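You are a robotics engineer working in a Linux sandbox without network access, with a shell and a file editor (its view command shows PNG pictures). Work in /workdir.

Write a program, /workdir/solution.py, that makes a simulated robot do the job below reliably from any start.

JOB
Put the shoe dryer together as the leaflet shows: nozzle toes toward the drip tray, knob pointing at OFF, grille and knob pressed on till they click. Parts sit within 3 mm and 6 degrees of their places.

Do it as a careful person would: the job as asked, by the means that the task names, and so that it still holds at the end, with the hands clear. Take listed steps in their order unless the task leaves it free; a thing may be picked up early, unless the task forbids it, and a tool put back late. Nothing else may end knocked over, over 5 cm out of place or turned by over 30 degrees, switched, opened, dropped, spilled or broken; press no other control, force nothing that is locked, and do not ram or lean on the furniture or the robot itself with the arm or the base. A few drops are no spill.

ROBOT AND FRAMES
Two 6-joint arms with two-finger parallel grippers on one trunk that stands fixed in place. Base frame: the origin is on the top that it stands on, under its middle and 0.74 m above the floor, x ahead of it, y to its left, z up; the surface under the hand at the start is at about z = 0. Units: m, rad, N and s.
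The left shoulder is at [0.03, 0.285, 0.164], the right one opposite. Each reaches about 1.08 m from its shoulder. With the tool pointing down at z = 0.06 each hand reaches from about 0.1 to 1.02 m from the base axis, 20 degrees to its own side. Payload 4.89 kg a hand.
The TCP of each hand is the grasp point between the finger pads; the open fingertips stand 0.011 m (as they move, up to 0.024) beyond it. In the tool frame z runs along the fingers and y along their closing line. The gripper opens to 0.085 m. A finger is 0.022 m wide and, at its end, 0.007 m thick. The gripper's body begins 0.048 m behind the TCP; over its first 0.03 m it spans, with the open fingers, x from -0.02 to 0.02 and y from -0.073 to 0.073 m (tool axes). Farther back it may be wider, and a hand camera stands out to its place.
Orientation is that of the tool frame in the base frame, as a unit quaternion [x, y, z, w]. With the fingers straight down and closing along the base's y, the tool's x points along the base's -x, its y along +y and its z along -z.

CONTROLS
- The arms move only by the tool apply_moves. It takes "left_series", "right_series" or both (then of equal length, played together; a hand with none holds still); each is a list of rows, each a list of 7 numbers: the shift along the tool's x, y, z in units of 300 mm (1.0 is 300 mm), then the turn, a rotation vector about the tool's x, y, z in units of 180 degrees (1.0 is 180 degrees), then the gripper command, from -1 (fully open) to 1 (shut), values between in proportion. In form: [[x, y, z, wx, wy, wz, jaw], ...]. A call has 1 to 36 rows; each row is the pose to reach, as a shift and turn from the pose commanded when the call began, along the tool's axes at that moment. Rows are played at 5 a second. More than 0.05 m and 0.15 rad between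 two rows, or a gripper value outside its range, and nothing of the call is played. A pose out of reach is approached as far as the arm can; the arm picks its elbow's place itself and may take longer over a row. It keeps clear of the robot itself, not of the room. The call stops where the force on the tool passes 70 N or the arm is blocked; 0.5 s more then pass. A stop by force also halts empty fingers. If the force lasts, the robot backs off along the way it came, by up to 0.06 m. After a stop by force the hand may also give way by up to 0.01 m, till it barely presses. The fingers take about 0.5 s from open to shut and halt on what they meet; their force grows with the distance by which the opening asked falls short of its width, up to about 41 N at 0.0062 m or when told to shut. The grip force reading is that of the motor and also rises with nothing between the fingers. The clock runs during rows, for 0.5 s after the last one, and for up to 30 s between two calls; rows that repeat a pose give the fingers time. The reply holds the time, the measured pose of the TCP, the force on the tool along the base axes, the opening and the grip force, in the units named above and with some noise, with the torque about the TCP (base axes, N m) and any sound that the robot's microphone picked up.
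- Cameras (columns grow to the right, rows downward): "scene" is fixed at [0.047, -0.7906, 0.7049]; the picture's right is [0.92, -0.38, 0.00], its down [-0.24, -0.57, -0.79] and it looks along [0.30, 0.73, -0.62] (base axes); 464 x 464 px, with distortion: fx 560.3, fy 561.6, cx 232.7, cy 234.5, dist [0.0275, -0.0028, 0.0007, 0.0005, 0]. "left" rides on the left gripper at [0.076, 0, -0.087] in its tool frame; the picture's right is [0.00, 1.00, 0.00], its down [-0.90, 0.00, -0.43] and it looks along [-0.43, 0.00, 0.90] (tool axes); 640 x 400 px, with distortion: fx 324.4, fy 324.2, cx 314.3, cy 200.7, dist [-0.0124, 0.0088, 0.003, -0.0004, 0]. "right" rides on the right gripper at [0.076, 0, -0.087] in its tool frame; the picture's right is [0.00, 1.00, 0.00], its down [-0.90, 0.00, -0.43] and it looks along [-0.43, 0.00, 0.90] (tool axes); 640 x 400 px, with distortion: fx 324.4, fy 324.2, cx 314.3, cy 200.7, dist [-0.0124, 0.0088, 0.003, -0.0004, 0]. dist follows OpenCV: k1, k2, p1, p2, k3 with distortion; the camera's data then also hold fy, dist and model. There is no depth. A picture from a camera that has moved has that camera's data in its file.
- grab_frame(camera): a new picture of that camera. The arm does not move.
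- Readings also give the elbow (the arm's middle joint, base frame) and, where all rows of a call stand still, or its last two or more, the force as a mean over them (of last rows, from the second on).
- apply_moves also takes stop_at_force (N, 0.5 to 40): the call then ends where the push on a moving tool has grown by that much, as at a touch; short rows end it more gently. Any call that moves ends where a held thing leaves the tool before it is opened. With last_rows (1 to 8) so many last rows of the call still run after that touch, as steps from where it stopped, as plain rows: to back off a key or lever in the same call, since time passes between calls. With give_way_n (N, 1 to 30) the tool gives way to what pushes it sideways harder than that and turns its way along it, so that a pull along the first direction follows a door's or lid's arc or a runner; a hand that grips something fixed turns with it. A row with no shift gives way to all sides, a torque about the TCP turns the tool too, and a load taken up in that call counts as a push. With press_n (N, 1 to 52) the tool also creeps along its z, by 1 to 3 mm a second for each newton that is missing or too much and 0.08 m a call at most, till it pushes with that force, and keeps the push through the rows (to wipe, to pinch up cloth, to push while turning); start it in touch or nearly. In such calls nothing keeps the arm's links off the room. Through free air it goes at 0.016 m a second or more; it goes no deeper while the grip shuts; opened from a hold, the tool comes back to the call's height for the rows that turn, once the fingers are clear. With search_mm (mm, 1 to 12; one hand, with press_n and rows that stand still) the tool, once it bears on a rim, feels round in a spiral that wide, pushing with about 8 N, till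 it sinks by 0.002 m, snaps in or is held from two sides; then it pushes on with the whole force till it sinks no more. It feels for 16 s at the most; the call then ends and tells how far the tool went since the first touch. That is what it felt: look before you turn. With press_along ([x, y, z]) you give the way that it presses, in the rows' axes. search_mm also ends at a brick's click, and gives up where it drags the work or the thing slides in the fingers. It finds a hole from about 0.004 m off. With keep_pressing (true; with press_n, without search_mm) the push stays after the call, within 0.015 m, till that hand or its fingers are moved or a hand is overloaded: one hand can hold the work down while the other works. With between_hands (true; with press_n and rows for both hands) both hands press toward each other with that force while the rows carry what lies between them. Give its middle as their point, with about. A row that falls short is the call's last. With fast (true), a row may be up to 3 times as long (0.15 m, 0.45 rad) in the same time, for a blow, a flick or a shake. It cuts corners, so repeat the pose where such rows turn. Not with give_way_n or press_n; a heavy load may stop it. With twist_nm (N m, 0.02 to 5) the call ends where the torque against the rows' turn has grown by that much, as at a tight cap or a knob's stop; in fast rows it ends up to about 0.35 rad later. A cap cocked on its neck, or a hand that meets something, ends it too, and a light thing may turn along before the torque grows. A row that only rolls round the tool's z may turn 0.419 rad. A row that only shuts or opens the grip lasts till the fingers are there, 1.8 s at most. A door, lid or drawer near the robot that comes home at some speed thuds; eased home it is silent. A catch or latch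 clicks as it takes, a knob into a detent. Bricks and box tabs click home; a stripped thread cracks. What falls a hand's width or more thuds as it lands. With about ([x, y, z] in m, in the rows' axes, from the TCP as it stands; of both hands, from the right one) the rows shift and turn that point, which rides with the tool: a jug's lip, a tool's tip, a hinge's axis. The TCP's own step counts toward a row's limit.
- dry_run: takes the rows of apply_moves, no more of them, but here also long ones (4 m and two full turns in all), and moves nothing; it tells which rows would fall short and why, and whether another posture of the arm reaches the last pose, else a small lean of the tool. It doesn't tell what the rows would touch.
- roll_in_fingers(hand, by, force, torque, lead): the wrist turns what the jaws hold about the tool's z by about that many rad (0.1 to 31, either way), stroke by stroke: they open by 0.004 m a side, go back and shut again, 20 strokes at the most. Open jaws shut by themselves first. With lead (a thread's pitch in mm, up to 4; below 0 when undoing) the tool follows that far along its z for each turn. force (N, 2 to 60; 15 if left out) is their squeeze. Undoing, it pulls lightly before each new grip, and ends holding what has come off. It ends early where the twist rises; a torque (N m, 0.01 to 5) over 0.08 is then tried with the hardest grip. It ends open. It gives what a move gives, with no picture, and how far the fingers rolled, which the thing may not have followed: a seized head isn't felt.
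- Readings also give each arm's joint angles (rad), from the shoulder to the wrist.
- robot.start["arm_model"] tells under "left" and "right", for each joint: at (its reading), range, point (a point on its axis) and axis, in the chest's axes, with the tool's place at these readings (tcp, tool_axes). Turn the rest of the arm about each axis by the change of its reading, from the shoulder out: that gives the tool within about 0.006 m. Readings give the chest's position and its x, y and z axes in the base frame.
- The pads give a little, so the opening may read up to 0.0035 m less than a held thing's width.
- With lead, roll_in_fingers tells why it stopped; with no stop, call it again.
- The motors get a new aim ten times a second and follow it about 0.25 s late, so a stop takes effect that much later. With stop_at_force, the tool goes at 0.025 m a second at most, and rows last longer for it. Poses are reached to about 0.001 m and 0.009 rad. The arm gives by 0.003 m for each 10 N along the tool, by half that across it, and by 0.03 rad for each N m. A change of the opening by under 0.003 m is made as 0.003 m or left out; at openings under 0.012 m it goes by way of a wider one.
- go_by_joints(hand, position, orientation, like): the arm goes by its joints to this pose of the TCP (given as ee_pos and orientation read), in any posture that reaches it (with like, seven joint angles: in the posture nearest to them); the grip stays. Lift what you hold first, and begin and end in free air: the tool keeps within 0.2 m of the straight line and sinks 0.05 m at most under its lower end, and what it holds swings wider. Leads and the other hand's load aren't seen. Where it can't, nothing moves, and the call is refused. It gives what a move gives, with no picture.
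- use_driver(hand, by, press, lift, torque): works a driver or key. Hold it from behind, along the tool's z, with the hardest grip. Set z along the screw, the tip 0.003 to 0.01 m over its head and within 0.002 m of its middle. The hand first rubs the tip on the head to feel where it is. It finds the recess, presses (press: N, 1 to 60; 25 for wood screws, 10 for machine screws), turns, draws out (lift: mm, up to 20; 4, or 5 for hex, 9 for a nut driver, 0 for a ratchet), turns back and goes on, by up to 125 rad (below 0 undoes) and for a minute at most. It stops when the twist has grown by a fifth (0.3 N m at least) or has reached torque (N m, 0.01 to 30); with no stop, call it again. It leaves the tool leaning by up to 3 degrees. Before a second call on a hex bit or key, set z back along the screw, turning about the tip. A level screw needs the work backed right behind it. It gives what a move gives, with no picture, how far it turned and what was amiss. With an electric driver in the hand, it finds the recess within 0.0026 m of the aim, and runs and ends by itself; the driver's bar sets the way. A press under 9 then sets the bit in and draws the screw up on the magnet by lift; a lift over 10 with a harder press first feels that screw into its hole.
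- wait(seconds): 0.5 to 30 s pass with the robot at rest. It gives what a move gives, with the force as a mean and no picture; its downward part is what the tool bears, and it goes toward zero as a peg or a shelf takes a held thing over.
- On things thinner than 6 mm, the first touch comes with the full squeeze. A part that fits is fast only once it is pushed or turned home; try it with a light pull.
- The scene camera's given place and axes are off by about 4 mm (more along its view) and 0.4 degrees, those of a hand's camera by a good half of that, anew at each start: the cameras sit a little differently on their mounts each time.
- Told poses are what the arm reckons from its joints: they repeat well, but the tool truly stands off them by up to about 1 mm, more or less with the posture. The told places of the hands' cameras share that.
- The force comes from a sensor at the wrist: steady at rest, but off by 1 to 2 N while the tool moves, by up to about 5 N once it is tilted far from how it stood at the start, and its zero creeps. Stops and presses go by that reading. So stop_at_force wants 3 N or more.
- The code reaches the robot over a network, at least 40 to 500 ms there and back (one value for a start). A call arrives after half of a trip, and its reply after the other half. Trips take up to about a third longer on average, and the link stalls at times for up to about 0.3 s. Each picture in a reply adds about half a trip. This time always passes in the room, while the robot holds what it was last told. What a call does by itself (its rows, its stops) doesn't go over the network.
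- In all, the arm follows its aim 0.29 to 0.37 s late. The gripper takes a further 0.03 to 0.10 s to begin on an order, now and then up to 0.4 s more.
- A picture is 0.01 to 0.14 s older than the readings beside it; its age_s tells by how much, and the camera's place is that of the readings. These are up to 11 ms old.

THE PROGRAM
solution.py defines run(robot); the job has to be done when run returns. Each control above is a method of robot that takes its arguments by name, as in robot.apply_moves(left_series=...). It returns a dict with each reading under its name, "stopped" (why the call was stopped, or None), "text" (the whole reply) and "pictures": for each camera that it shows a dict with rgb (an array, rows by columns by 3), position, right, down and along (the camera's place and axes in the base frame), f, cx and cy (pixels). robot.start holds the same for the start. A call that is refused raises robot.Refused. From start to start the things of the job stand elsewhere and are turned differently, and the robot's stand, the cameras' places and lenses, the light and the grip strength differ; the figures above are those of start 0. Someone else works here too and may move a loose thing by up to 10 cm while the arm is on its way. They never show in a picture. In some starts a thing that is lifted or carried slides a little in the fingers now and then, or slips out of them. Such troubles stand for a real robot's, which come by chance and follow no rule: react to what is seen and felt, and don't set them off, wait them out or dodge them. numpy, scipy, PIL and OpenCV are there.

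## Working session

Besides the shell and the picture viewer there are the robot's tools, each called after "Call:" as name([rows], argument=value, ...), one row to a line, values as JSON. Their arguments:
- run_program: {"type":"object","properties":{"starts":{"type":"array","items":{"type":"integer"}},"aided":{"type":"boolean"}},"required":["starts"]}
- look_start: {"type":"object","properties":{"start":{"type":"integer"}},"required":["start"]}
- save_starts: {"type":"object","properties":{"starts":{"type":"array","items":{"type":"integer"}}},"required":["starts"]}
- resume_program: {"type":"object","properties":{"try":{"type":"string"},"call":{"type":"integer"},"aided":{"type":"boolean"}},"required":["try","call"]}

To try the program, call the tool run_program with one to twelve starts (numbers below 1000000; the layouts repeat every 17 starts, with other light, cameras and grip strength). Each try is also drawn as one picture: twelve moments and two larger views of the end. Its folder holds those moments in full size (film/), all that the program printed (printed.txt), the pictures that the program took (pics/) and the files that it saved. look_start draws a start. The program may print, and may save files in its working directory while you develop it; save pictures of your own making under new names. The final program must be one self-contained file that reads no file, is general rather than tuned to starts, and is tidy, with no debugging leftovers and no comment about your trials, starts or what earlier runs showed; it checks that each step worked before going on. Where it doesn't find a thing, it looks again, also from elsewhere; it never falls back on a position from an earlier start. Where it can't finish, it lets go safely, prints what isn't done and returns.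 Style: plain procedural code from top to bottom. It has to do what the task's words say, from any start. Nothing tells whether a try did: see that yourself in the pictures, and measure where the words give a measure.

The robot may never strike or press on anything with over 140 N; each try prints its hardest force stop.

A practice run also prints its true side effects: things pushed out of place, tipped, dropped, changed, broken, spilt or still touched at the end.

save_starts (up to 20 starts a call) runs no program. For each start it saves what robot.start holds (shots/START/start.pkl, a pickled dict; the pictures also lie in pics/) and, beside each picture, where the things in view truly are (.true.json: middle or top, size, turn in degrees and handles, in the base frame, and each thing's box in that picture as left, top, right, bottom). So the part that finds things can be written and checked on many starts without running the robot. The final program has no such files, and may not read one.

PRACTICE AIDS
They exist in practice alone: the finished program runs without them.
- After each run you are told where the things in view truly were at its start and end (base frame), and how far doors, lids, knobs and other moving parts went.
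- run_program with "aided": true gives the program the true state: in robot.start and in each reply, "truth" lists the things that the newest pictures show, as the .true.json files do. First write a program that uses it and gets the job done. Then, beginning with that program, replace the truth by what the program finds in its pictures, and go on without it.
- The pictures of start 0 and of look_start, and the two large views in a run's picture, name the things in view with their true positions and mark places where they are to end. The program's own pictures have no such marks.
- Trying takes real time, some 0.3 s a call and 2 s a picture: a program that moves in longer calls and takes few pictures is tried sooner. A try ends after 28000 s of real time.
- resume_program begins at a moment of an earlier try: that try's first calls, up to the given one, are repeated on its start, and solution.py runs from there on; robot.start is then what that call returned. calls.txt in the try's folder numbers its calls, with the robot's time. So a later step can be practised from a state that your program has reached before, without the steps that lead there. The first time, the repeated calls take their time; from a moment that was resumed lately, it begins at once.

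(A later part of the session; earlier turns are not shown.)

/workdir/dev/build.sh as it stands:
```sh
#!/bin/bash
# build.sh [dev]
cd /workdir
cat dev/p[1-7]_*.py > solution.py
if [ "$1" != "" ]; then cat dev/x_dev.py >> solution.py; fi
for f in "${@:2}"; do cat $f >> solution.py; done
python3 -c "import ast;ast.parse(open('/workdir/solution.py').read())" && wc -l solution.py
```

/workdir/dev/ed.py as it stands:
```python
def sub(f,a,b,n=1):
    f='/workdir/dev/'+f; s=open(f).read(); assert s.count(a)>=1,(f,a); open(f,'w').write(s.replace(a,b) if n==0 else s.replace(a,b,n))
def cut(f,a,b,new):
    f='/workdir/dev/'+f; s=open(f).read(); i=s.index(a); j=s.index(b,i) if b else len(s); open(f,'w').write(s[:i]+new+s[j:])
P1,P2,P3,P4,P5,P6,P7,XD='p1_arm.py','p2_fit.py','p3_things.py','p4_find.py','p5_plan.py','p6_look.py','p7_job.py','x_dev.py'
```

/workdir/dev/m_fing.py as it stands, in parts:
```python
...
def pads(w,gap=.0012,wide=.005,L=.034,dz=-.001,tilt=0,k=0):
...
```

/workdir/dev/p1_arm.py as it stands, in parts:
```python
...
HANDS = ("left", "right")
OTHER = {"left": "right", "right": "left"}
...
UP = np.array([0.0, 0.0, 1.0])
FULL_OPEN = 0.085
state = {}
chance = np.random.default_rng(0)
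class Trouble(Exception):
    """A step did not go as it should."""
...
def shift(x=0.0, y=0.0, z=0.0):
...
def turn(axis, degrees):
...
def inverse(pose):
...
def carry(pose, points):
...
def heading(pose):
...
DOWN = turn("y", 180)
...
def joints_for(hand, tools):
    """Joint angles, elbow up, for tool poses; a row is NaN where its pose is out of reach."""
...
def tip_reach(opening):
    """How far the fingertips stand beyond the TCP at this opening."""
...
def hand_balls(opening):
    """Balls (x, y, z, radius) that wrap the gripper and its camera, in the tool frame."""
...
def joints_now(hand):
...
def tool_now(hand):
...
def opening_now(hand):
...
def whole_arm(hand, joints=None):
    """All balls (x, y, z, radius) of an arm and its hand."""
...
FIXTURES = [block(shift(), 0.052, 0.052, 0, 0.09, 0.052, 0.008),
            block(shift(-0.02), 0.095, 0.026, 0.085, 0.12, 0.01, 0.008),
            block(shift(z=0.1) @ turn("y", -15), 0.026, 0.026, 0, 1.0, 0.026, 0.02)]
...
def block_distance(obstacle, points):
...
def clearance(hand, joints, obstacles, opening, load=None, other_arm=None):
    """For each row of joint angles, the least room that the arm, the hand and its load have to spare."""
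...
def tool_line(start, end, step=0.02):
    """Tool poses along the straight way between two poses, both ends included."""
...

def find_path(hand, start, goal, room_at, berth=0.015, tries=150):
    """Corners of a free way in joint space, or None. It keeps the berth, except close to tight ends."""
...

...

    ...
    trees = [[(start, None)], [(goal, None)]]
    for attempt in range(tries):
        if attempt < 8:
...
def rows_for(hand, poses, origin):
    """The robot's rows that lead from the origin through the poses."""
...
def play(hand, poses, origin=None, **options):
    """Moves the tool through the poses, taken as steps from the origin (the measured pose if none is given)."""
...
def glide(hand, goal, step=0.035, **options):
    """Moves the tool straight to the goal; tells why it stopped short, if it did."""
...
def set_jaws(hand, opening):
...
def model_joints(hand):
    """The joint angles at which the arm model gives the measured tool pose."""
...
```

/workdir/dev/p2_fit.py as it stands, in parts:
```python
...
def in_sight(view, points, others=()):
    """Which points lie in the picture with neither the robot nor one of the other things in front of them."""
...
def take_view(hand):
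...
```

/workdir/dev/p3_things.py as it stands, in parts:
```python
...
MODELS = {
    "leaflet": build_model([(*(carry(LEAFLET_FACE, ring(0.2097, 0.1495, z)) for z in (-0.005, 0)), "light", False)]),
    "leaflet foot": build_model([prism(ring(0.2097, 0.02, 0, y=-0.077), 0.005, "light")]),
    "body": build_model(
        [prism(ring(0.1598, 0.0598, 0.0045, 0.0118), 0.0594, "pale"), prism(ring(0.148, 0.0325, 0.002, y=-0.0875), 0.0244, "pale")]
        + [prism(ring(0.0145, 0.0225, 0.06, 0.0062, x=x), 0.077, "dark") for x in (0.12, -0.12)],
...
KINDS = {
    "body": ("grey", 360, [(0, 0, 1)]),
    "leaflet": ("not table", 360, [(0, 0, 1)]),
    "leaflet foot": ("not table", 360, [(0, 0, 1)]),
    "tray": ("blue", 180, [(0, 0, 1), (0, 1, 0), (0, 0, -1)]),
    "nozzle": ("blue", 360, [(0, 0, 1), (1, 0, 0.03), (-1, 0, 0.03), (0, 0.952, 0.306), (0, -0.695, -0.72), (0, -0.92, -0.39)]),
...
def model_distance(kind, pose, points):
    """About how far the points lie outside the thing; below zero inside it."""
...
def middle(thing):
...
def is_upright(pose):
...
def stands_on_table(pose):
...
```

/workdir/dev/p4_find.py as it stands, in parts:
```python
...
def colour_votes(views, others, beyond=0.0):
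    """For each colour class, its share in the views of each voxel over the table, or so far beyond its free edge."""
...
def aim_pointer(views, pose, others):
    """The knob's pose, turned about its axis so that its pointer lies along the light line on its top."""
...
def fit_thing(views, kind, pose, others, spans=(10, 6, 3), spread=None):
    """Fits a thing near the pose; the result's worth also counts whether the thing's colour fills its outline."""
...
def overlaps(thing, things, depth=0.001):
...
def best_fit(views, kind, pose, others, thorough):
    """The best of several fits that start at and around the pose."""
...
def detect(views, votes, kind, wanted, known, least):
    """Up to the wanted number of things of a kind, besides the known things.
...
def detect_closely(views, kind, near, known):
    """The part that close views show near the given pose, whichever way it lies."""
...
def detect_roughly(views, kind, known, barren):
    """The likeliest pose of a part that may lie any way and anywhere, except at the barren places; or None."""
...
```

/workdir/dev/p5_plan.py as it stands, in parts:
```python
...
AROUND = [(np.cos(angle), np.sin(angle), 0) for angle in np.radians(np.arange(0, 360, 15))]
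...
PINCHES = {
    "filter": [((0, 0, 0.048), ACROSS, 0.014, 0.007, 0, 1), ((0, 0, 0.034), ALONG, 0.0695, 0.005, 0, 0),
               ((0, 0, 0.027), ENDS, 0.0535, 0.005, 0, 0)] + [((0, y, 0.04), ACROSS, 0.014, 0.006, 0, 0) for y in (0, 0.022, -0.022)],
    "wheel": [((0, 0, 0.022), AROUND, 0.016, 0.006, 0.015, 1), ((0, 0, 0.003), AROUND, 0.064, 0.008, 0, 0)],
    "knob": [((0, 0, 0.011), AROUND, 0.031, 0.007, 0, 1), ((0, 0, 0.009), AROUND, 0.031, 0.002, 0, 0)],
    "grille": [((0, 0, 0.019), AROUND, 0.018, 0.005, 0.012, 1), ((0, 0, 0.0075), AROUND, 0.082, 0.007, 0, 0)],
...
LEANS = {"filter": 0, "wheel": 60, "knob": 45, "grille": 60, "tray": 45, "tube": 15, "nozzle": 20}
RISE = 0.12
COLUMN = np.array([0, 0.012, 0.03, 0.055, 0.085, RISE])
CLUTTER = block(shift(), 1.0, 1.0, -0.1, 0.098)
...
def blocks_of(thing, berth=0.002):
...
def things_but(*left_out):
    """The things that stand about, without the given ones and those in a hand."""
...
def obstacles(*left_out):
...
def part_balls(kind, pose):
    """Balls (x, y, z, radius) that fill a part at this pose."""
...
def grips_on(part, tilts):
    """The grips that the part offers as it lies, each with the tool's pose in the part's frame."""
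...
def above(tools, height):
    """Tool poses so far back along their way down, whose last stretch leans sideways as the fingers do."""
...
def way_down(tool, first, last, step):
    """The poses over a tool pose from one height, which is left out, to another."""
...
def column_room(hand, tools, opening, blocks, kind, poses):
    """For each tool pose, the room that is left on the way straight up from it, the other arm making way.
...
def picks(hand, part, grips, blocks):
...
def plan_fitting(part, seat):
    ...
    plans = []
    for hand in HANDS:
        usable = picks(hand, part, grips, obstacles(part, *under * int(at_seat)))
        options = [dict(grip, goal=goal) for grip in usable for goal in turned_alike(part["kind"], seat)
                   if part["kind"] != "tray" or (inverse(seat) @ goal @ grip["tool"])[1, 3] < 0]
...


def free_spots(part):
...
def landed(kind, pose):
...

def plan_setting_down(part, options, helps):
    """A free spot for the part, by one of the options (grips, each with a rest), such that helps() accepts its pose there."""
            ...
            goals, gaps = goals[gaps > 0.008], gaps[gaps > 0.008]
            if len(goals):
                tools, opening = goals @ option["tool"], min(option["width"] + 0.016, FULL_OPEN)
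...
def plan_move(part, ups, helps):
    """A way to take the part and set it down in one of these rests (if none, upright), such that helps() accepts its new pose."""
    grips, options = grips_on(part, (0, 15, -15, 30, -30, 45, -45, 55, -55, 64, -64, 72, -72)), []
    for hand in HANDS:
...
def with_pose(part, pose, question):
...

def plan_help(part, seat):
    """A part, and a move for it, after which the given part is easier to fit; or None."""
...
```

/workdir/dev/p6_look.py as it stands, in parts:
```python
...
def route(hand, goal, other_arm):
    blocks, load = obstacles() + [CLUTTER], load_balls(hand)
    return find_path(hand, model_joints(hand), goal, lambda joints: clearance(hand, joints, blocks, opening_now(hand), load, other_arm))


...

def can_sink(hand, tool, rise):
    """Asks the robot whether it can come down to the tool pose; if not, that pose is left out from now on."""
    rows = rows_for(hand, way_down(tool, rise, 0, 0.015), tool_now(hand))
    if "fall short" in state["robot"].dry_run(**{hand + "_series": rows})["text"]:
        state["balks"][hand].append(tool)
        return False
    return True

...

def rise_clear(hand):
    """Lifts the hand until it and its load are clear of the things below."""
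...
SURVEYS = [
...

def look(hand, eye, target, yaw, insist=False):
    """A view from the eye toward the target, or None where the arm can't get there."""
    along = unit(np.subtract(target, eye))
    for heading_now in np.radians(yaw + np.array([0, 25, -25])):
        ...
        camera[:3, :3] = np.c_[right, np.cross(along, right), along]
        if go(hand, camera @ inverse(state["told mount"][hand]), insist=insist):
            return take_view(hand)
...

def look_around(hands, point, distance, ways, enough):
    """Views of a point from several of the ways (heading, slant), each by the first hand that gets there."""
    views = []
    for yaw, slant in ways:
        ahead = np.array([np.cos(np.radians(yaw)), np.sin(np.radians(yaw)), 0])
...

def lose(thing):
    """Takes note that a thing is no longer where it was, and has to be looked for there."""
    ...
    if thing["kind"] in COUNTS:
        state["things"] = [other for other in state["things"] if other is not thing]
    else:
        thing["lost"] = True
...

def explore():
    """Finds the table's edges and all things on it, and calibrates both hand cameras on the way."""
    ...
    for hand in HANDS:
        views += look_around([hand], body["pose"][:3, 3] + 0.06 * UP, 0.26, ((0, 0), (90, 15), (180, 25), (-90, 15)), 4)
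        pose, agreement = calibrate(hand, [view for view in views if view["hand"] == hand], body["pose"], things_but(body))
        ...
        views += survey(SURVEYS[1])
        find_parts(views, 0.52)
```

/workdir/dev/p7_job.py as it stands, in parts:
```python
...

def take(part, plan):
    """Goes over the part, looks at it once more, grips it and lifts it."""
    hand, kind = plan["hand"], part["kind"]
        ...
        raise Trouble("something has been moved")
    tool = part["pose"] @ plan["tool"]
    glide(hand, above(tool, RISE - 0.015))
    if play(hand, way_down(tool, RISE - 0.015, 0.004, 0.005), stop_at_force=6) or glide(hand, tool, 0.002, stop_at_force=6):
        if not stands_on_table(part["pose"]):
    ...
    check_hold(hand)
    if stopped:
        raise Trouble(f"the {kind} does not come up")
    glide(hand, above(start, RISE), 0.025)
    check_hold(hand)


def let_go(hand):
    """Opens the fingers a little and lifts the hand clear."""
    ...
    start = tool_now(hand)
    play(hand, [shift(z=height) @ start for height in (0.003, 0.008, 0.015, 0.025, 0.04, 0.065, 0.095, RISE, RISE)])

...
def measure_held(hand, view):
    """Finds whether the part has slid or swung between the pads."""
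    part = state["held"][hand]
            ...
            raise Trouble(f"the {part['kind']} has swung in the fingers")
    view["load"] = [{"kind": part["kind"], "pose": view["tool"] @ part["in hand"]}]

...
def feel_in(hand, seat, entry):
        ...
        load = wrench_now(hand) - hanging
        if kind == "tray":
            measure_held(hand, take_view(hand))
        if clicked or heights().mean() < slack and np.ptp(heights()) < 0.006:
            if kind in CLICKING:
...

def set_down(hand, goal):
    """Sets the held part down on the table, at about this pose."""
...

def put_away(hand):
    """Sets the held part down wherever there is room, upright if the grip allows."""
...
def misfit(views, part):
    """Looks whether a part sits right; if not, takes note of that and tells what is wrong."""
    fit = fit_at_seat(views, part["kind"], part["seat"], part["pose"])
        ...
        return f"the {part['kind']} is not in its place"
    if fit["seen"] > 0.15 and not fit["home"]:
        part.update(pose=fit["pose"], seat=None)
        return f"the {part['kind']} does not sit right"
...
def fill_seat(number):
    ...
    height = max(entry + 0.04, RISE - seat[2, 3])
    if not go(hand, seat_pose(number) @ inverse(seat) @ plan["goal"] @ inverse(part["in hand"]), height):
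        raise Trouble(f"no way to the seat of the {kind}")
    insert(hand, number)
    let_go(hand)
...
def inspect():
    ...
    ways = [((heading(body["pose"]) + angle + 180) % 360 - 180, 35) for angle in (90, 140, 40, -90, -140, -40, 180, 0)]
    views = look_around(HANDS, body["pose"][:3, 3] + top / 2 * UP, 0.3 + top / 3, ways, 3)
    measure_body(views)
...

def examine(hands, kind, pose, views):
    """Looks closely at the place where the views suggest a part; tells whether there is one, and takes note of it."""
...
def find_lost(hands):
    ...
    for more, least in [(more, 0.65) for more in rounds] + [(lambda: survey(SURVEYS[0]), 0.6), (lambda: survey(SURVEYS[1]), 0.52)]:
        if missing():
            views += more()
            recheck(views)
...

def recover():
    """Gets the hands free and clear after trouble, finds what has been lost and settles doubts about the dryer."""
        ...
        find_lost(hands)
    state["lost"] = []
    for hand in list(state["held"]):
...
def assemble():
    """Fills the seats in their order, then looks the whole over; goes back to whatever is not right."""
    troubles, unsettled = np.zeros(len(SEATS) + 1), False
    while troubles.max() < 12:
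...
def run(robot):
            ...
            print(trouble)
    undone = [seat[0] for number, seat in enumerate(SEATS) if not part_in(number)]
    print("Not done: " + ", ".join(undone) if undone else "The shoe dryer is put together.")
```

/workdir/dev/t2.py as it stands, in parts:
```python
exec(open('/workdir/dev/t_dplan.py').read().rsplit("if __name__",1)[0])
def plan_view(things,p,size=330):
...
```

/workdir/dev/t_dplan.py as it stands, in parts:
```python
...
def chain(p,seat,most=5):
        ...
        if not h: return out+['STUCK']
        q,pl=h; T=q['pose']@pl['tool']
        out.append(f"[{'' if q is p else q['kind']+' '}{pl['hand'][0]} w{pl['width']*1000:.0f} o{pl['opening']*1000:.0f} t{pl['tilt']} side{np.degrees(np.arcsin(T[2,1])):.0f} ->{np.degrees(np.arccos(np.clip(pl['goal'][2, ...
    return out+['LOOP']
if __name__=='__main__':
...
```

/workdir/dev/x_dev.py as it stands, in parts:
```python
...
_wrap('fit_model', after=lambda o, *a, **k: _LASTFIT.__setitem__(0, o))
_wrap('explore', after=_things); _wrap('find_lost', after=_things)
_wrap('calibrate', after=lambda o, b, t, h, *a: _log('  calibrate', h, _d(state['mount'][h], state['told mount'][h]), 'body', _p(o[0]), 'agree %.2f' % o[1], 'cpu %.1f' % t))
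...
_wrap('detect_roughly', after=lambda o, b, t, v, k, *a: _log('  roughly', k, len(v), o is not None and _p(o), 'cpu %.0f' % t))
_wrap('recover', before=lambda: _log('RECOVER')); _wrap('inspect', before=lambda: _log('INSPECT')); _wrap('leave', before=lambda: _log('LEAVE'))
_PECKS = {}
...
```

Call:
resume_program(try="021_start50", call=137, aided=true)

```text
start 50: the program ran to its end; ended at 283 s after 9 calls; force stops 0; side effects: sd knob is still touched; picture: runs/022_start50/film.png
truly, at the start (base frame, m): dryer body middle [0.387, 0.062, 0.04], turned -89.0 degrees; fan wheel middle [0.16, -0.035, 0.014], turned 122.0 degrees; charcoal filter middle [0.204, 0.162, 0.027], turned 95.0 degrees; drip tray middle [0.245, 0.421, 0.011], turned -100.0 degrees; air tube middle [0.349, 0.373, 0.048], turned 138.0 degrees; air tube middle [0.031, 0.158, 0.048], turned 163.0 degrees; air tube middle [0.437, 0.49, 0.048], turned 23.0 degrees; air tube middle [0.327, 0.466, 0.048], turned 10.0 degrees; shoe nozzle middle [0.364, -0.165, 0.049], turned 110.0 degrees; shoe nozzle middle [0.516, -0.209, 0.049], turned 14.0 degrees; fan grille middle [0.112, -0.177, 0.012], turned 18.0 degrees; timer knob middle [0.253, -0.338, 0.01], turned -164.0 degrees; dryer leaflet middle [0.61, 0.075, 0.133], turned -91.0 degrees
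truly, at the end (base frame, m): dryer body middle [0.387, 0.062, 0.04], turned -89.0 degrees; fan wheel middle [0.417, 0.063, 0.036], turned 97.0 degrees; charcoal filter middle [0.417, 0.133, 0.049], turned 91.0 degrees; air tube middle [0.031, 0.158, 0.048], turned 163.0 degrees; air tube middle [0.437, 0.49, 0.048], turned 23.0 degrees; shoe nozzle middle [0.364, -0.165, 0.049], turned 110.0 degrees; shoe nozzle middle [0.516, -0.209, 0.049], turned 14.0 degrees; fan grille middle [0.112, -0.177, 0.012], turned 18.0 degrees; timer knob middle [0.408, -0.007, 0.07], turned -103.0 degrees; dryer leaflet middle [0.61, 0.075, 0.133], turned -91.0 degrees
[('dryer body', -89.0, [0.387, 0.062, 0.04]), ('timer knob', -103.0, [0.408, -0.007, 0.07])] 136.31279224989362 [0.07, -0.09, -0.14] None None
[('dryer body', -89.0, [0.387, 0.062, 0.04]), ('timer knob', -103.0, [0.408, -0.007, 0.07])] 136.2064430540347 [0.07, -0.12, -0.09] stopped in row 2 (left hand): the torque grew by the amount asked; the commanded pose is now the measured one None
[('dryer body', -89.0, [0.387, 0.062, 0.04]), ('timer knob', -103.0, [0.408, -0.007, 0.07])] 136.41922063149286 [0.04, -0.12, 0.01] stopped in row 3 (left hand): the torque grew by the amount asked; the commanded pose is now the measured one None
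[('dryer body', -89.0, [0.387, 0.062, 0.04]), ('timer knob', -103.0, [0.408, -0.007, 0.07])] 136.41922063149286 [0.04, -0.1, -0.11] stopped in row 3 (left hand): the torque grew by the amount asked; the commanded pose is now the measured one None
[('dryer body', -89.0, [0.387, 0.062, 0.04]), ('timer knob', -103.0, [0.408, -0.007, 0.07])] 131.43539288332866 [0.08, -0.08, -0.16] stopped in row 4 (left hand): the torque grew by the amount asked; the commanded pose is now the measured one None
```

```bash
cd /workdir; cat > dev/x_exp.py <<'EOF'

def run(robot):
    robot = _Robot(robot)
    st, part = pickle.load(open('/workdir/dev/s55.pkl', 'rb'))
    state.update(st); state['robot'] = robot; state['reading'] = robot.start; state['things'].append(part); state['parked'] = set()
    def tell(h):
        o = robot.grab_frame(camera=h); builtins.print([(t['yaw'], t['centre']) for t in o['truth'] if 'nozzle' in t['name'] and t['centre'][2] < .1], tool_now(h)[:3, 3], state['reading'][h + '_ft_force'], state['reading']['stopped'])
    top = np.r_[carry(part['pose'], [0, -.005, .048])[:2], .04]
    best = max(((column_room(h, [T], .012, obstacles(part), 'knob', [shift(.3, .3, .3)])[0], h, k, T) for h in HANDS for k, T in enumerate(shift(*top) @ turn('z', y) @ DOWN @ shift(z=-tip_reach(.012)) for y in range(0, 360, 30))), key=lambda x: x[:3])
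    _, h, _, T = best; builtins.print(best[:3])
    set_jaws(h, .012)
    builtins.print(go(h, T, RISE)); tell(h)
    glide(h, above(T, .012), .005, stop_at_force=5); glide(h, above(T, -.008), .002, stop_at_force=3); tell(h)
    for force, way in ((4, (0, -.02)), (8, (0, -.02)), (4, (-.015, 0)), (2.5, (0, -.02))):
        t = tool_now(h)
        play(h, [t] * 3 + [shift(way[0] * k / 6, way[1] * k / 6) @ t for k in range(1, 7)], press_n=force); tell(h)
    glide(h, above(tool_now(h), .1)); tell(h)
EOF
bash dev/build.sh dev dev/x_exp.py
```

```text
2278 solution.py
```

Call:
resume_program(try="021_start55", call=513, aided=true)

```text
start 55: the program ran to its end; ended at 1100 s after 18 calls; force stops 0; side effects: none; picture: runs/023_start55/film.png
truly, at the start (base frame, m): dryer body middle [0.303, -0.047, 0.04], turned -90.0 degrees; charcoal filter middle [0.185, 0.382, 0.027], turned 90.0 degrees; drip tray middle [0.202, 0.211, 0.011], turned 25.0 degrees; air tube middle [0.447, -0.038, 0.048], turned -162.0 degrees; air tube middle [0.439, 0.098, 0.048], turned -44.0 degrees; air tube middle [0.445, 0.23, 0.048], turned 115.0 degrees; shoe nozzle middle [0.438, -0.3, 0.049], turned 85.0 degrees; shoe nozzle middle [0.444, -0.405, 0.049], turned -66.0 degrees; fan grille middle [0.229, -0.417, 0.012], turned 170.0 degrees; timer knob middle [0.427, -0.521, 0.01], turned 45.0 degrees; dryer leaflet middle [0.617, -0.047, 0.133], turned -90.0 degrees
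truly, at the end (base frame, m): dryer body middle [0.303, -0.047, 0.04], turned -90.0 degrees; charcoal filter middle [0.333, 0.023, 0.049], turned 90.0 degrees; drip tray middle [0.244, -0.047, 0.025], turned 90.0 degrees; air tube middle [0.333, -0.167, 0.183], turned -90.0 degrees; air tube middle [0.333, 0.073, 0.183], turned 90.0 degrees; air tube middle [0.333, -0.167, 0.108], turned -89.0 degrees; air tube middle [0.333, 0.073, 0.108], turned 90.0 degrees; shoe nozzle middle [0.319, -0.167, 0.259], turned -90.0 degrees; shoe nozzle middle [0.47, -0.197, 0.02], turned 130.0 degrees; fan grille middle [0.333, -0.047, 0.066], turned -179.0 degrees; timer knob middle [0.323, -0.117, 0.07], turned -86.0 degrees; dryer leaflet middle [0.617, -0.047, 0.133], turned -90.0 degrees
(np.float64(0.026369977493887024), 'left', 4)
True
[(129.0, [0.481, -0.148, 0.02])] [ 0.4756 -0.1554  0.1866] [0.1, 0.3, 0.3] None
[(134.0, [0.481, -0.148, 0.02])] [ 0.4757 -0.1545  0.0643] [0.2, -0.3, 1.8] stopped in row 10 (left hand): the force on the tool changed by as much as was asked; the commanded pose now lies on the row's line, as far along as the tool got
[(129.0, [0.481, -0.167, 0.02])] [ 0.4759 -0.1742  0.0639] [-0.6, 1.1, 2.9] None
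[(129.0, [0.481, -0.187, 0.02])] [ 0.4757 -0.1941  0.0641] [0.8, 2.8, 8.4] None
[(60.0, [0.47, -0.187, 0.02])] [ 0.4611 -0.1943  0.0647] [1.6, 0.4, 3.4] None
[(130.0, [0.47, -0.197, 0.02])] [ 0.4598 -0.2142  0.0639] [0.1, -0.1, 1.0] None
[(130.0, [0.47, -0.197, 0.02])] [ 0.4607 -0.2144  0.1638] [-0.1, 0.2, -0.1] None
```

```bash
cd /workdir/dev; cat > e.py <<'EOF'
exec(open('/workdir/dev/ed.py').read())
# ---- planning
cut(P5,'def plan_setting_down(part','''            if len(goals):''','''def gaps_around(part, poses):
    """The gaps that the part would leave at the poses (columns) to the table's edges and to each obstacle (rows)."""
    balls = part_balls(part["kind"], np.eye(4))
    points = np.array([carry(pose, balls[:, :3]) for pose in poses])
    x, y = points[..., 0], points[..., 1]
    gaps = [x + 0.04, state["far wall"] - x, state["left wall"] - y, state["right edge"] + y]
    return (np.array(gaps + [block_distance(piece, points) for piece in FIXTURES + obstacles(part)]) - balls[:, 3]).min(2)


def plan_setting_down(part, options, helps):
    """A free spot for the part, by one of the options (grips, each with a rest), such that helps() accepts its pose there."""
    blocks = obstacles(part)
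    for spot in free_spots(part) if options else ():
        plans = []
        for option in options:
            goals = np.array([shift(*spot) @ turn("z", yaw) @ option["rest"] for yaw in range(0, 360, 30)])
            gaps = gaps_around(part, goals).min(0)
            goals, gaps = goals[gaps > 0.008], gaps[gaps > 0.008]
''')
sub(P5,'grips, options = grips_on(part, (0, 15, -15, 30, -30, 45, -45, 55, -55, 64, -64, 72, -72)), []','grips, options = grips_on(part, TILTS), []')
sub(P5,'RISE = 0.12\n','TILTS = (0, 15, -15, 30, -30, 45, -45, 55, -55, 64, -64, 72, -72)\nDRAG_OPENING = 0.012\nRISE = 0.12\n')
cut(P5,'def plan_help(part, seat):',None,'''def fingertips_on(part):
    """Tool poses in which the nearly shut fingers bear on top of the part, the upright ones first."""
    kind, pose = part["kind"], part["pose"]
    column = part_balls(kind, pose)[:, :3].mean(0) + np.arange(0, 0.08, 0.001)[:, None] * UP
    top = column[np.argmax(model_distance(kind, pose, column) > 0)]
    tools = [shift(*top) @ turn("z", yaw) @ DOWN @ turn("y", tilt) @ shift(z=-tip_reach(DRAG_OPENING) - 0.0002 * abs(tilt))
             for tilt in (0, 20, -20, 40, -40) for yaw in range(0, 360, 30)]
    balls = hand_balls(DRAG_OPENING)
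    balls = balls[balls[:, 3] > 0.012]
    return np.array([tool for tool in tools if (model_distance(kind, pose, carry(tool, balls[:, :3])) > balls[:, 3]).all()])


def plan_drag(part):
    """A way to draw a part that lies in a tight place along the table, under the fingertips, to where it can be gripped."""
    kind, pose, ways = part["kind"], part["pose"], []
    lengths = np.arange(0, 0.161, 0.01)
    for direction in np.array(AROUND):
        gaps = gaps_around(part, [shift(*length * direction) @ pose for length in lengths])
        free = np.cumprod((gaps > np.minimum(gaps[:, :1], 0.003) - 0.001).all(0))
        ways += [(min(gaps[:, k].min(), 0.035) - 0.12 * lengths[k], lengths[k] * direction) for k in range(3, free.sum(), 3)]
    tools, blocks, plans = fingertips_on(part), obstacles(part), []
    for _, way in sorted(ways, key=lambda way: -way[0])[:24] if len(tools) else ():
        options = []
        for hand in HANDS:
            room = [column_room(hand, step @ tools, DRAG_OPENING, blocks, kind, [step @ pose] * len(tools))
                    for step in (shift(*share * way) for share in (0, 0.33, 0.67, 1))]
            options += [{"hand": hand, "tool": inverse(pose) @ tool, "way": way, "score": min(left, 0.012) - 0.03 * tool[2, 2]}
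                        for tool, left in zip(tools, np.min(room, 0)) if left > 0.001]
        if options:
            plans.append(max(options, key=lambda option: option["score"]))
            moved = dict(part, pose=shift(*way) @ pose)
            if any(len(picks(hand, moved, grips_on(moved, TILTS[:5]), blocks)) > 1 for hand in HANDS):
                return plans[-1]
    return plans[0] if plans else None


def plan_help(part, seat):
    """A part, and a move or a drag for it, after which the given part is easier to fit; or None."""
    def stand_up():
        return plan_move(part, (), lambda pose: with_pose(part, pose, lambda: plan_fitting(part, seat)))

    plan, ups = stand_up(), KINDS[part["kind"]][2][1:]
    if not stands_on_table(part["pose"]):
        for up in ups:
            plan = plan or plan_move(part, [up], lambda pose: with_pose(part, pose, stand_up))
        plan = plan or plan_move(part, ups, lambda pose: np.linalg.norm(pose[:2, 3] - part["pose"][:2, 3]) > 0.1)
        if not plan and carry(part["pose"], MODELS[part["kind"]]["corners"])[:, 2].min() < 0.006:
            plan = plan_drag(part)
    if plan:
        return part, plan
    loose = [thing for thing in things_but(part) if thing["kind"] in PINCHES and thing.get("seat") is None]
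    gaps = [min(block_distance(piece, middle(part)) for piece in blocks_of(thing)) for thing in loose]
    for k in np.argsort(gaps)[:3]:
        near = loose[k]
        plan = gaps[k] < 0.14 and plan_move(near, (), lambda pose: np.linalg.norm(pose[:2, 3] - middle(part)[:2]) > 0.17)
        if plan:
            return near, plan
    plan = stands_on_table(part["pose"]) and plan_drag(part)
    return (part, plan) if plan else None
''')
# ---- getting about
sub(P6,'''    return find_path(hand, model_joints(hand), goal, lambda joints: clearance(hand, joints, blocks, opening_now(hand), load, other_arm))
''','''
    def room_at(joints):
        return clearance(hand, joints, blocks, opening_now(hand), load, other_arm)

    return find_path(hand, model_joints(hand), goal, room_at, 0.015) or find_path(hand, model_joints(hand), goal, room_at, 0.005)
''')
sub(P1,'room_at, berth=0.015, tries=150):','room_at, berth):')
sub(P1,'for attempt in range(tries):','for attempt in range(150):')
cut(P6,'def can_sink(','def go(','''def can_sink(hand, tool, rise):
    """Asks the robot whether the tool can come down from so far above a pose."""
    rows = rows_for(hand, way_down(tool, rise, 0, 0.015), tool_now(hand))
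    return "fall short" not in state["robot"].dry_run(**{hand + "_series": rows})["text"]


''')
sub(P6,'''def rise_clear(hand):''','''def go_over(hand, tool, rise, aim, fetching=None):
    """Brings the tool so far above a pose; where there is no way, that pose is left out of further plans."""
    if not go(hand, tool, rise, fetching=fetching):
        state["balks"][hand].append(tool)
        raise Trouble(f"no way to {aim}")


def rise_clear(hand):''')
sub(P6,'''def look(hand, eye, target, yaw, insist=False):
    """A view from the eye toward the target, or None where the arm can't get there."""
''','''def look(hand, eye, target, yaw):
    """A view from the eye toward the target, or None where the arm can't get there."""
    if hand not in state["held"] and state["jaw"][hand] > -1 and clearance(hand, joints_now(hand), obstacles(), FULL_OPEN)[0] > 0:
        set_jaws(hand, FULL_OPEN)
''')
sub(P6,'insist=insist):','insist=False):')
sub(P6,'''def look_around(hands, point, distance, ways, enough):
    """Views of a point from several of the ways (heading, slant), each by the first hand that gets there."""
    views = []
''','''def look_around(point, distance, ways, enough, hands=HANDS):
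    """Views of a point from several of the ways (heading, slant), each by the first hand that gets there."""
    views, hands = [], sorted(hands, key=lambda hand: (hand in state["held"], hand in state["parked"]))
''')
sub(P6,'look_around([hand], body["pose"][:3, 3] + 0.06 * UP, 0.26, ((0, 0), (90, 15), (180, 25), (-90, 15)), 4)','look_around(body["pose"][:3, 3] + 0.06 * UP, 0.26, ((0, 0), (90, 15), (180, 25), (-90, 15)), 4, [hand])')
sub(P6,'''        state["things"] = [other for other in state["things"] if other is not thing]
    else:''','''        forget(thing)
    else:''')
sub(P6,'''def lose(thing):''','''def forget(part):
    state["things"] = [thing for thing in state["things"] if thing is not part]


def lose(thing):''')
sub(P6,'''def explore():''','''def examine(part, views, least):
    """Looks closely at where a part is thought to be, and takes note of it as it lies; tells whether it is there.

    Where the close views show no better pose, the part has to be worth the least as it was thought to lie.
    """
    forget(part)
    kind, place, first = part["kind"], middle(part), chance.uniform(-25, 25)
    close = look_around(place, 0.25, [(first, 0)] + [(first + yaw, 30) for yaw in (90, -90, 180, 0, 45, -45, 135, -135)], 3)
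    far = [view for view in views[::-1] if in_sight(view, place[None], things_but()).any()]
    views += close
    found = detect_closely((close + far)[:3], kind, part["pose"], things_but())
    if found["worth"] < 0.72 or overlaps(found, things_but(), 0.004):
        found = best_fit(views, kind, part["pose"], things_but(), False)
        if found["worth"] < least or overlaps(found, things_but()):
            return False
    state["things"].append(found)
    return True


def explore():''')
sub(P6,'''        find_parts(views, 0.52)
''','''        find_parts(views, 0.52)
    for part in things_but():
        if part["kind"] in COUNTS and (part["worth"] < 0.8 or not stands_on_table(part["pose"])):
            examine(part, views, 0.6)
''')
# ---- handling
cut(P7,'def take(part, plan):','''    tool = part["pose"] @ plan["tool"]
    glide(''','''def come_over(part, plan, opening):
    """Brings the hand over the part and looks at it once more; gives the tool pose to come down to."""
    hand, kind = plan["hand"], part["kind"]
    set_jaws(hand, opening)
    go_over(hand, part["pose"] @ plan["tool"], RISE, f"the {kind}", part_balls(kind, inverse(plan["tool"])))
    view = take_view(hand)
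    recheck([view], part)
    raised = is_upright(part["pose"]) and part["pose"][2, 3] > 0.008
    fit = fit_thing([view], kind, part["pose"], things_but(part), spread=(0.002, 0.002, 0.0002, 0.005, 0.005, 0.03) if raised else None)
    if fit["seen"] > 0.3 and fit["support"] < 0.5:
        lose(part)
        raise Trouble(f"the {kind} is not where it was")
    if fit["seen"] > 0.3:
        moved = np.linalg.norm(foot(kind, fit["pose"]) - foot(kind, part["pose"]), axis=1).max()
        part["pose"] = fit["pose"]
        if moved > 0.007:
            raise Trouble(f"the {kind} has moved")
    if state["lost"]:
        raise Trouble("something has been moved")
    tool = part["pose"] @ plan["tool"]
    glide(hand, above(tool, RISE - 0.015))
    return tool


def take(part, plan):
    """Grips the part and lifts it."""
    hand, kind = plan["hand"], part["kind"]
''')
sub(P7,'''    tool = part["pose"] @ plan["tool"]
    glide(hand, above(tool, RISE - 0.015))
    if play(''','''    tool = come_over(part, plan, plan["opening"])
    if play(''')
sub(P7,'''    if stopped:
        raise Trouble(f"the {kind} does not come up")
''','''    if stopped:
        glide(hand, start, 0.004, stop_at_force=20)
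        let_go(hand)
        state["balks"][hand].append(tool)
        lose(part)
        raise Trouble(f"the {kind} does not come up")
''')
sub(P7,'''    play(hand, [shift(z=height) @ start for height in (0.003,''','''    play(hand, [above(start, height) for height in (0.003,''')
sub(P7,'''    view["load"] = [{"kind": part["kind"], "pose": view["tool"] @ part["in hand"]}]''','''    if part["kind"] == "knob":
        part["in hand"] = aim_pointer([dict(view, tool=np.eye(4), load=[])], part["in hand"], ())
    view["load"] = [{"kind": part["kind"], "pose": view["tool"] @ part["in hand"]}]''')
sub(P7,'''    """Finds whether the part has slid or swung between the pads."""''','''    """Finds whether the part has slid, swung or turned between the pads."""''')
sub(P7,'''        if kind == "tray":
            measure_held(hand, take_view(hand))
''','''        if kind in ("tray", "knob"):
            measure_held(hand, take_view(hand))
        if kind == "knob" and not clicked and abs(heading(inverse(seat) @ held_pose(hand))) > 2.5:
            break
''')
cut(P7,'def set_down(hand, goal):','def put_away(','''def confirm(part):
    """Looks how a part lies that has just been left on the table."""
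    if not examine(part, [], 0.7):
        lose(part)
        raise Trouble(f"the {part['kind']} has not stayed where it was left")


def set_down(hand, goal):
    """Sets the held part down on the table, at about this pose."""
    part = state["held"][hand]
    tool = goal @ inverse(part["in hand"])
    go_over(hand, tool, RISE, f"set the {part['kind']} down")
    glide(hand, above(tool, RISE - 0.015))
    if not glide(hand, above(tool, 0.012), 0.005, stop_at_force=5):
        glide(hand, shift(z=-0.022) @ tool, 0.0015, stop_at_force=3)
    check_hold(hand)
    let_go(hand)
    part["pose"] = shift(*(part["pose"] - goal)[:2, 3]) @ landed(part["kind"], goal)
    confirm(part)


def drag(part, plan):
    """Draws a part along the table under the fingertips."""
    hand, tool = plan["hand"], come_over(part, plan, DRAG_OPENING)
    if not play(hand, way_down(tool, RISE - 0.015, 0.012, 0.005), stop_at_force=5):
        glide(hand, shift(z=-0.01) @ tool, 0.002, stop_at_force=3)
    start = tool_now(hand)
    if -0.008 < start[2, 3] - tool[2, 3] < 0.012:
        line = tool_line(start, shift(*plan["way"]) @ start, 0.005)
        free = clearance(hand, joints_for(hand, line), obstacles(part), DRAG_OPENING, None, whole_arm(OTHER[hand])) > -0.004
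        play(hand, [start] * 2 + list(line[:np.cumprod(free).sum()]), press_n=5, press_along=(-start[2, :3]).tolist())
        part["pose"] = shift(*(tool_now(hand) - start)[:2, 3]) @ part["pose"]
    play(hand, way_down(tool_now(hand), 0, RISE, 0.02))
    confirm(part)


''')
sub(P7,'''        take(part, plan)
        return set_down(''','''        if "way" in plan:
            return drag(part, plan)
        take(part, plan)
        return set_down(''')
sub(P7,'''    if not go(hand, seat_pose(number) @ inverse(seat) @ plan["goal"] @ inverse(part["in hand"]), height):
        raise Trouble(f"no way to the seat of the {kind}")
''','''    go_over(hand, seat_pose(number) @ inverse(seat) @ plan["goal"] @ inverse(part["in hand"]), height, f"the seat of the {kind}")
''')
sub(P7,'''    for hand in HANDS:
        set_jaws(hand, FULL_OPEN)
    top =''','''    top =''')
sub(P7,'look_around(HANDS, body','look_around(body')
sub(P7,'''    if fit["seen"] > 0.15 and not fit["home"]:
        part.update''','''    part["askew"] = fit["seen"] > 0.15 and not fit["home"]
    if part["askew"] and part["kind"] not in CLICKING:
        part.update''')
sub(P7,'''    """Looks whether a part sits right; if not, takes note of that and tells what is wrong."""''','''    """Looks whether a part sits right; if not, takes note of that and tells what is to be mended.

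    A part that has clicked is fast, and stays as it is.
    """''')
sub(P7,'''if not part_in(number)]
    print("Not done''','''if not part_in(number) or part_in(number).get("askew")]
    print("Not done''')
cut(P7,'def examine(hands','def recover():','''def find_tumbled(views, kind, barren):
    """Looks in the views for signs of a missing part, however it lies, and examines these."""
    for part in detect(views, colour_votes(views, things_but()), kind, 1, things_but(), 0.45):
        if all(np.linalg.norm(middle(part) - place) > 0.03 for place in barren):
            if examine(part, views, 0.75):
                return
            barren.append(middle(part))
    for _ in range(2):
        part = {"kind": kind, "pose": detect_roughly(views, kind, things_but(), barren)}
        if part["pose"] is None or examine(part, views, 0.75):
            return
        barren.append(middle(part))


def find_lost():
    """Looks for whatever is missing: first about where it was last, then all over the table."""
    views, barren = [], {kind: [] for kind in COUNTS}
    spots = [np.r_[spot[:2], 0.03] for spot in state["lost"][-2:]]
    rounds = [lambda spot=spot: look_around(spot, 0.38, ((0, 0), (90, 20), (-90, 20), (180, 20), (0, 25)), 3) for spot in spots]
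    for more, least in [(more, 0.65) for more in rounds] + [(lambda: survey(SURVEYS[0]), 0.6), (lambda: survey(SURVEYS[1]), 0.52)]:
        if missing():
            views += more()
            recheck(views)
            find_large(views, least)
            find_in_seat(views)
            for kind in [kind for kind in missing() if kind in COUNTS]:
                find_tumbled(views, kind, barren[kind])


''')
cut(P7,'''    if missing():
        hands = sorted''','''    state["lost"] = []''','''    find_lost()
''')
sub(P7,'np.zeros(len(SEATS) + 1), False','np.zeros(len(SEATS) + 1), True')
sub(XD,"_wrap('recover',","_wrap('drag', before=lambda p, pl: _log(' DRAG', p['kind'], _p(p['pose']), pl['hand'], pl['way'].round(3), _p(p['pose'] @ pl['tool'])))\n_wrap('recover',")
sub(XD,"_wrap('find_lost', after=_things)","_wrap('find_lost', before=lambda: missing(), after=lambda o, b, t: b and _log('  still missing', missing()))")
sub('t_dplan.py','''q,pl=h; T=q['pose']@pl['tool']
''','''q,pl=h; T=q['pose']@pl['tool']
        if 'way' in pl: out.append(f"[drag {pl['hand'][0]} {np.round(pl['way'][:2]*100)} t{np.degrees(np.arccos(min(1,-T[2,2]))):.0f}]"); q['pose']=shift(*pl['way'])@q['pose']; continue
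''')
EOF
python3 e.py; cd ..; bash dev/build.sh dev; export OMP_NUM_THREADS=1 OPENBLAS_NUM_THREADS=1; (timeout 550 python3 dev/t_dplan.py 0 3 6 17 20 38 > dev/o1.txt 2>&1 &) ; timeout 550 python3 dev/t_dplan.py 0 45 66 80 90 91; sleep 20; cat dev/o1.txt
```

```text
2360 solution.py
45 tube 90 [drag l [-4.  4.] t20] [l w52 o76 t30 side1 ->90] [r w52 o76 t64 side0 ->0] FIT 3s
66 nozzle 88 [drag r [3. 1.] t20] [r w52 o76 t-15 side2 ->88] [l w52 o76 t-30 side-0 ->8] FIT 3s
80 nozzle 88 [drag r [1. 3.] t0] [r w52 o76 t30 side-1 ->15] FIT 1s
90 tube 90 [drag l [-2. -2.] t0] [l w52 o76 t0 side-0 ->15] FIT 4s
91 nozzle 88 [drag l [6. 0.] t20] [r w52 o76 t-30 side-3 ->8] FIT 1s
3 tube 90 [drag l [2. 6.] t0] [l w52 o76 t0 side-0 ->90] [l w52 o76 t0 side0 ->15] FIT 3s
6 nozzle 114 [drag l [-4. -4.] t20] [r w36 o60 t0 side-1 ->136] [r w39 o63 t64 side0 ->15] FIT 5s
17 tube 90 [drag l [1. 3.] t0] [r w52 o76 t45 side1 ->0] FIT 2s
20 nozzle 114 [drag l [ -6. -10.] t0] [r w36 o60 t-45 side-0 ->15] FIT 1s
38 tube 90 [drag l [-4. -4.] t0] [l w52 o63 t30 side-0 ->0] FIT 1s
```

```bash
cd /workdir; cat > dev/t2.py <<'EOF'
exec(open('/workdir/dev/vlib.py').read())
for d in sorted(glob.glob('/workdir/runs/0[12][189]_start*/rec.pkl')):
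    R=pickle.load(open(d,'rb')); out=[]
    for r in R:
        p=r['state']['held'].get(r['hand'])
        if p and p['kind']=='knob' and 'sight' in r['tag'] and r['truth']:
            v=rview(r); p=state['held'][r['hand']]; t=[t['yaw'] for t in r['truth'] if 'knob' in t['name']]
            new=aim_pointer([dict(v,tool=np.eye(4),load=[])],p['in hand'],())
            if t: out.append(tuple(round(float((heading(v['tool']@x)-t[0]+180)%360-180),1) for x in (p['in hand'],new)))
    if out: print(d.split('/')[-2][1:],out,end='; ')
EOF
export OMP_NUM_THREADS=1 OPENBLAS_NUM_THREADS=1; python3 dev/t2.py
```

```text
18_start34 [(1.7, 0.2), (1.7, -0.2)]; 18_start35 [(-0.6, -0.6), (-0.1, 0.1)]; 18_start36 [(0.8, 1.1), (-0.2, 0.1)]; 18_start37 [(-0.4, -0.1), (-0.4, -0.2)]; 18_start38 [(0.9, 0.9), (0.4, 1.1)]; 18_start41 [(0.2, 0.5), (-0.2, 0.0)]; 18_start43 [(-0.5, 0.8), (-0.5, 0.1)]; 18_start44 [(-0.7, 0.2), (-0.7, 0.1)]; 18_start45 [(-0.7, -0.7), (-0.2, -0.1)]; 18_start46 [(0.5, 1.0), (0.5, 1.0)]; 18_start47 [(-0.2, 0.1), (-0.7, -0.4)]; 18_start48 [(-0.2, 0.1), (-0.7, -0.5)]; 19_start39 [(-2.9, 0.1), (-2.8, 0.1)]; 19_start40 [(0.6, 0.9), (0.7, 0.9)]; 19_start42 [(0.4, 0.1), (0.4, 0.2)]; 19_start49 [(0.7, 0.2), (0.7, 0.1)]; 19_start52 [(-0.2, -0.2), (-0.2, -0.3)]; 19_start53 [(-0.3, 0.2), (-0.3, -0.1)]; 19_start61 [(-0.2, 0.4), (-0.2, 0.5)]; 19_start63 [(0.3, 0.4), (0.4, 0.9)]; 19_start64 [(-2.0, -1.8), (-2.0, -2.0)]; 21_start50 [(13.3, -0.3), (13.8, 0.2)]; 21_start55 [(-4.2, -0.2), (-4.2, 0.5)]; 21_start65 [(-0.6, -0.4), (-0.1, 0.1)]; 21_start66 [(0.1, 0.3), (-0.4, -0.2)]; 21_start67 [(0.2, 0.2), (0.1, 0.1)]; 21_start68 [(-0.4, 0.4), (-0.4, 0.4)]; 21_start69 [(-0.3, 0.1), (-0.3, 0.2)]; 
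```

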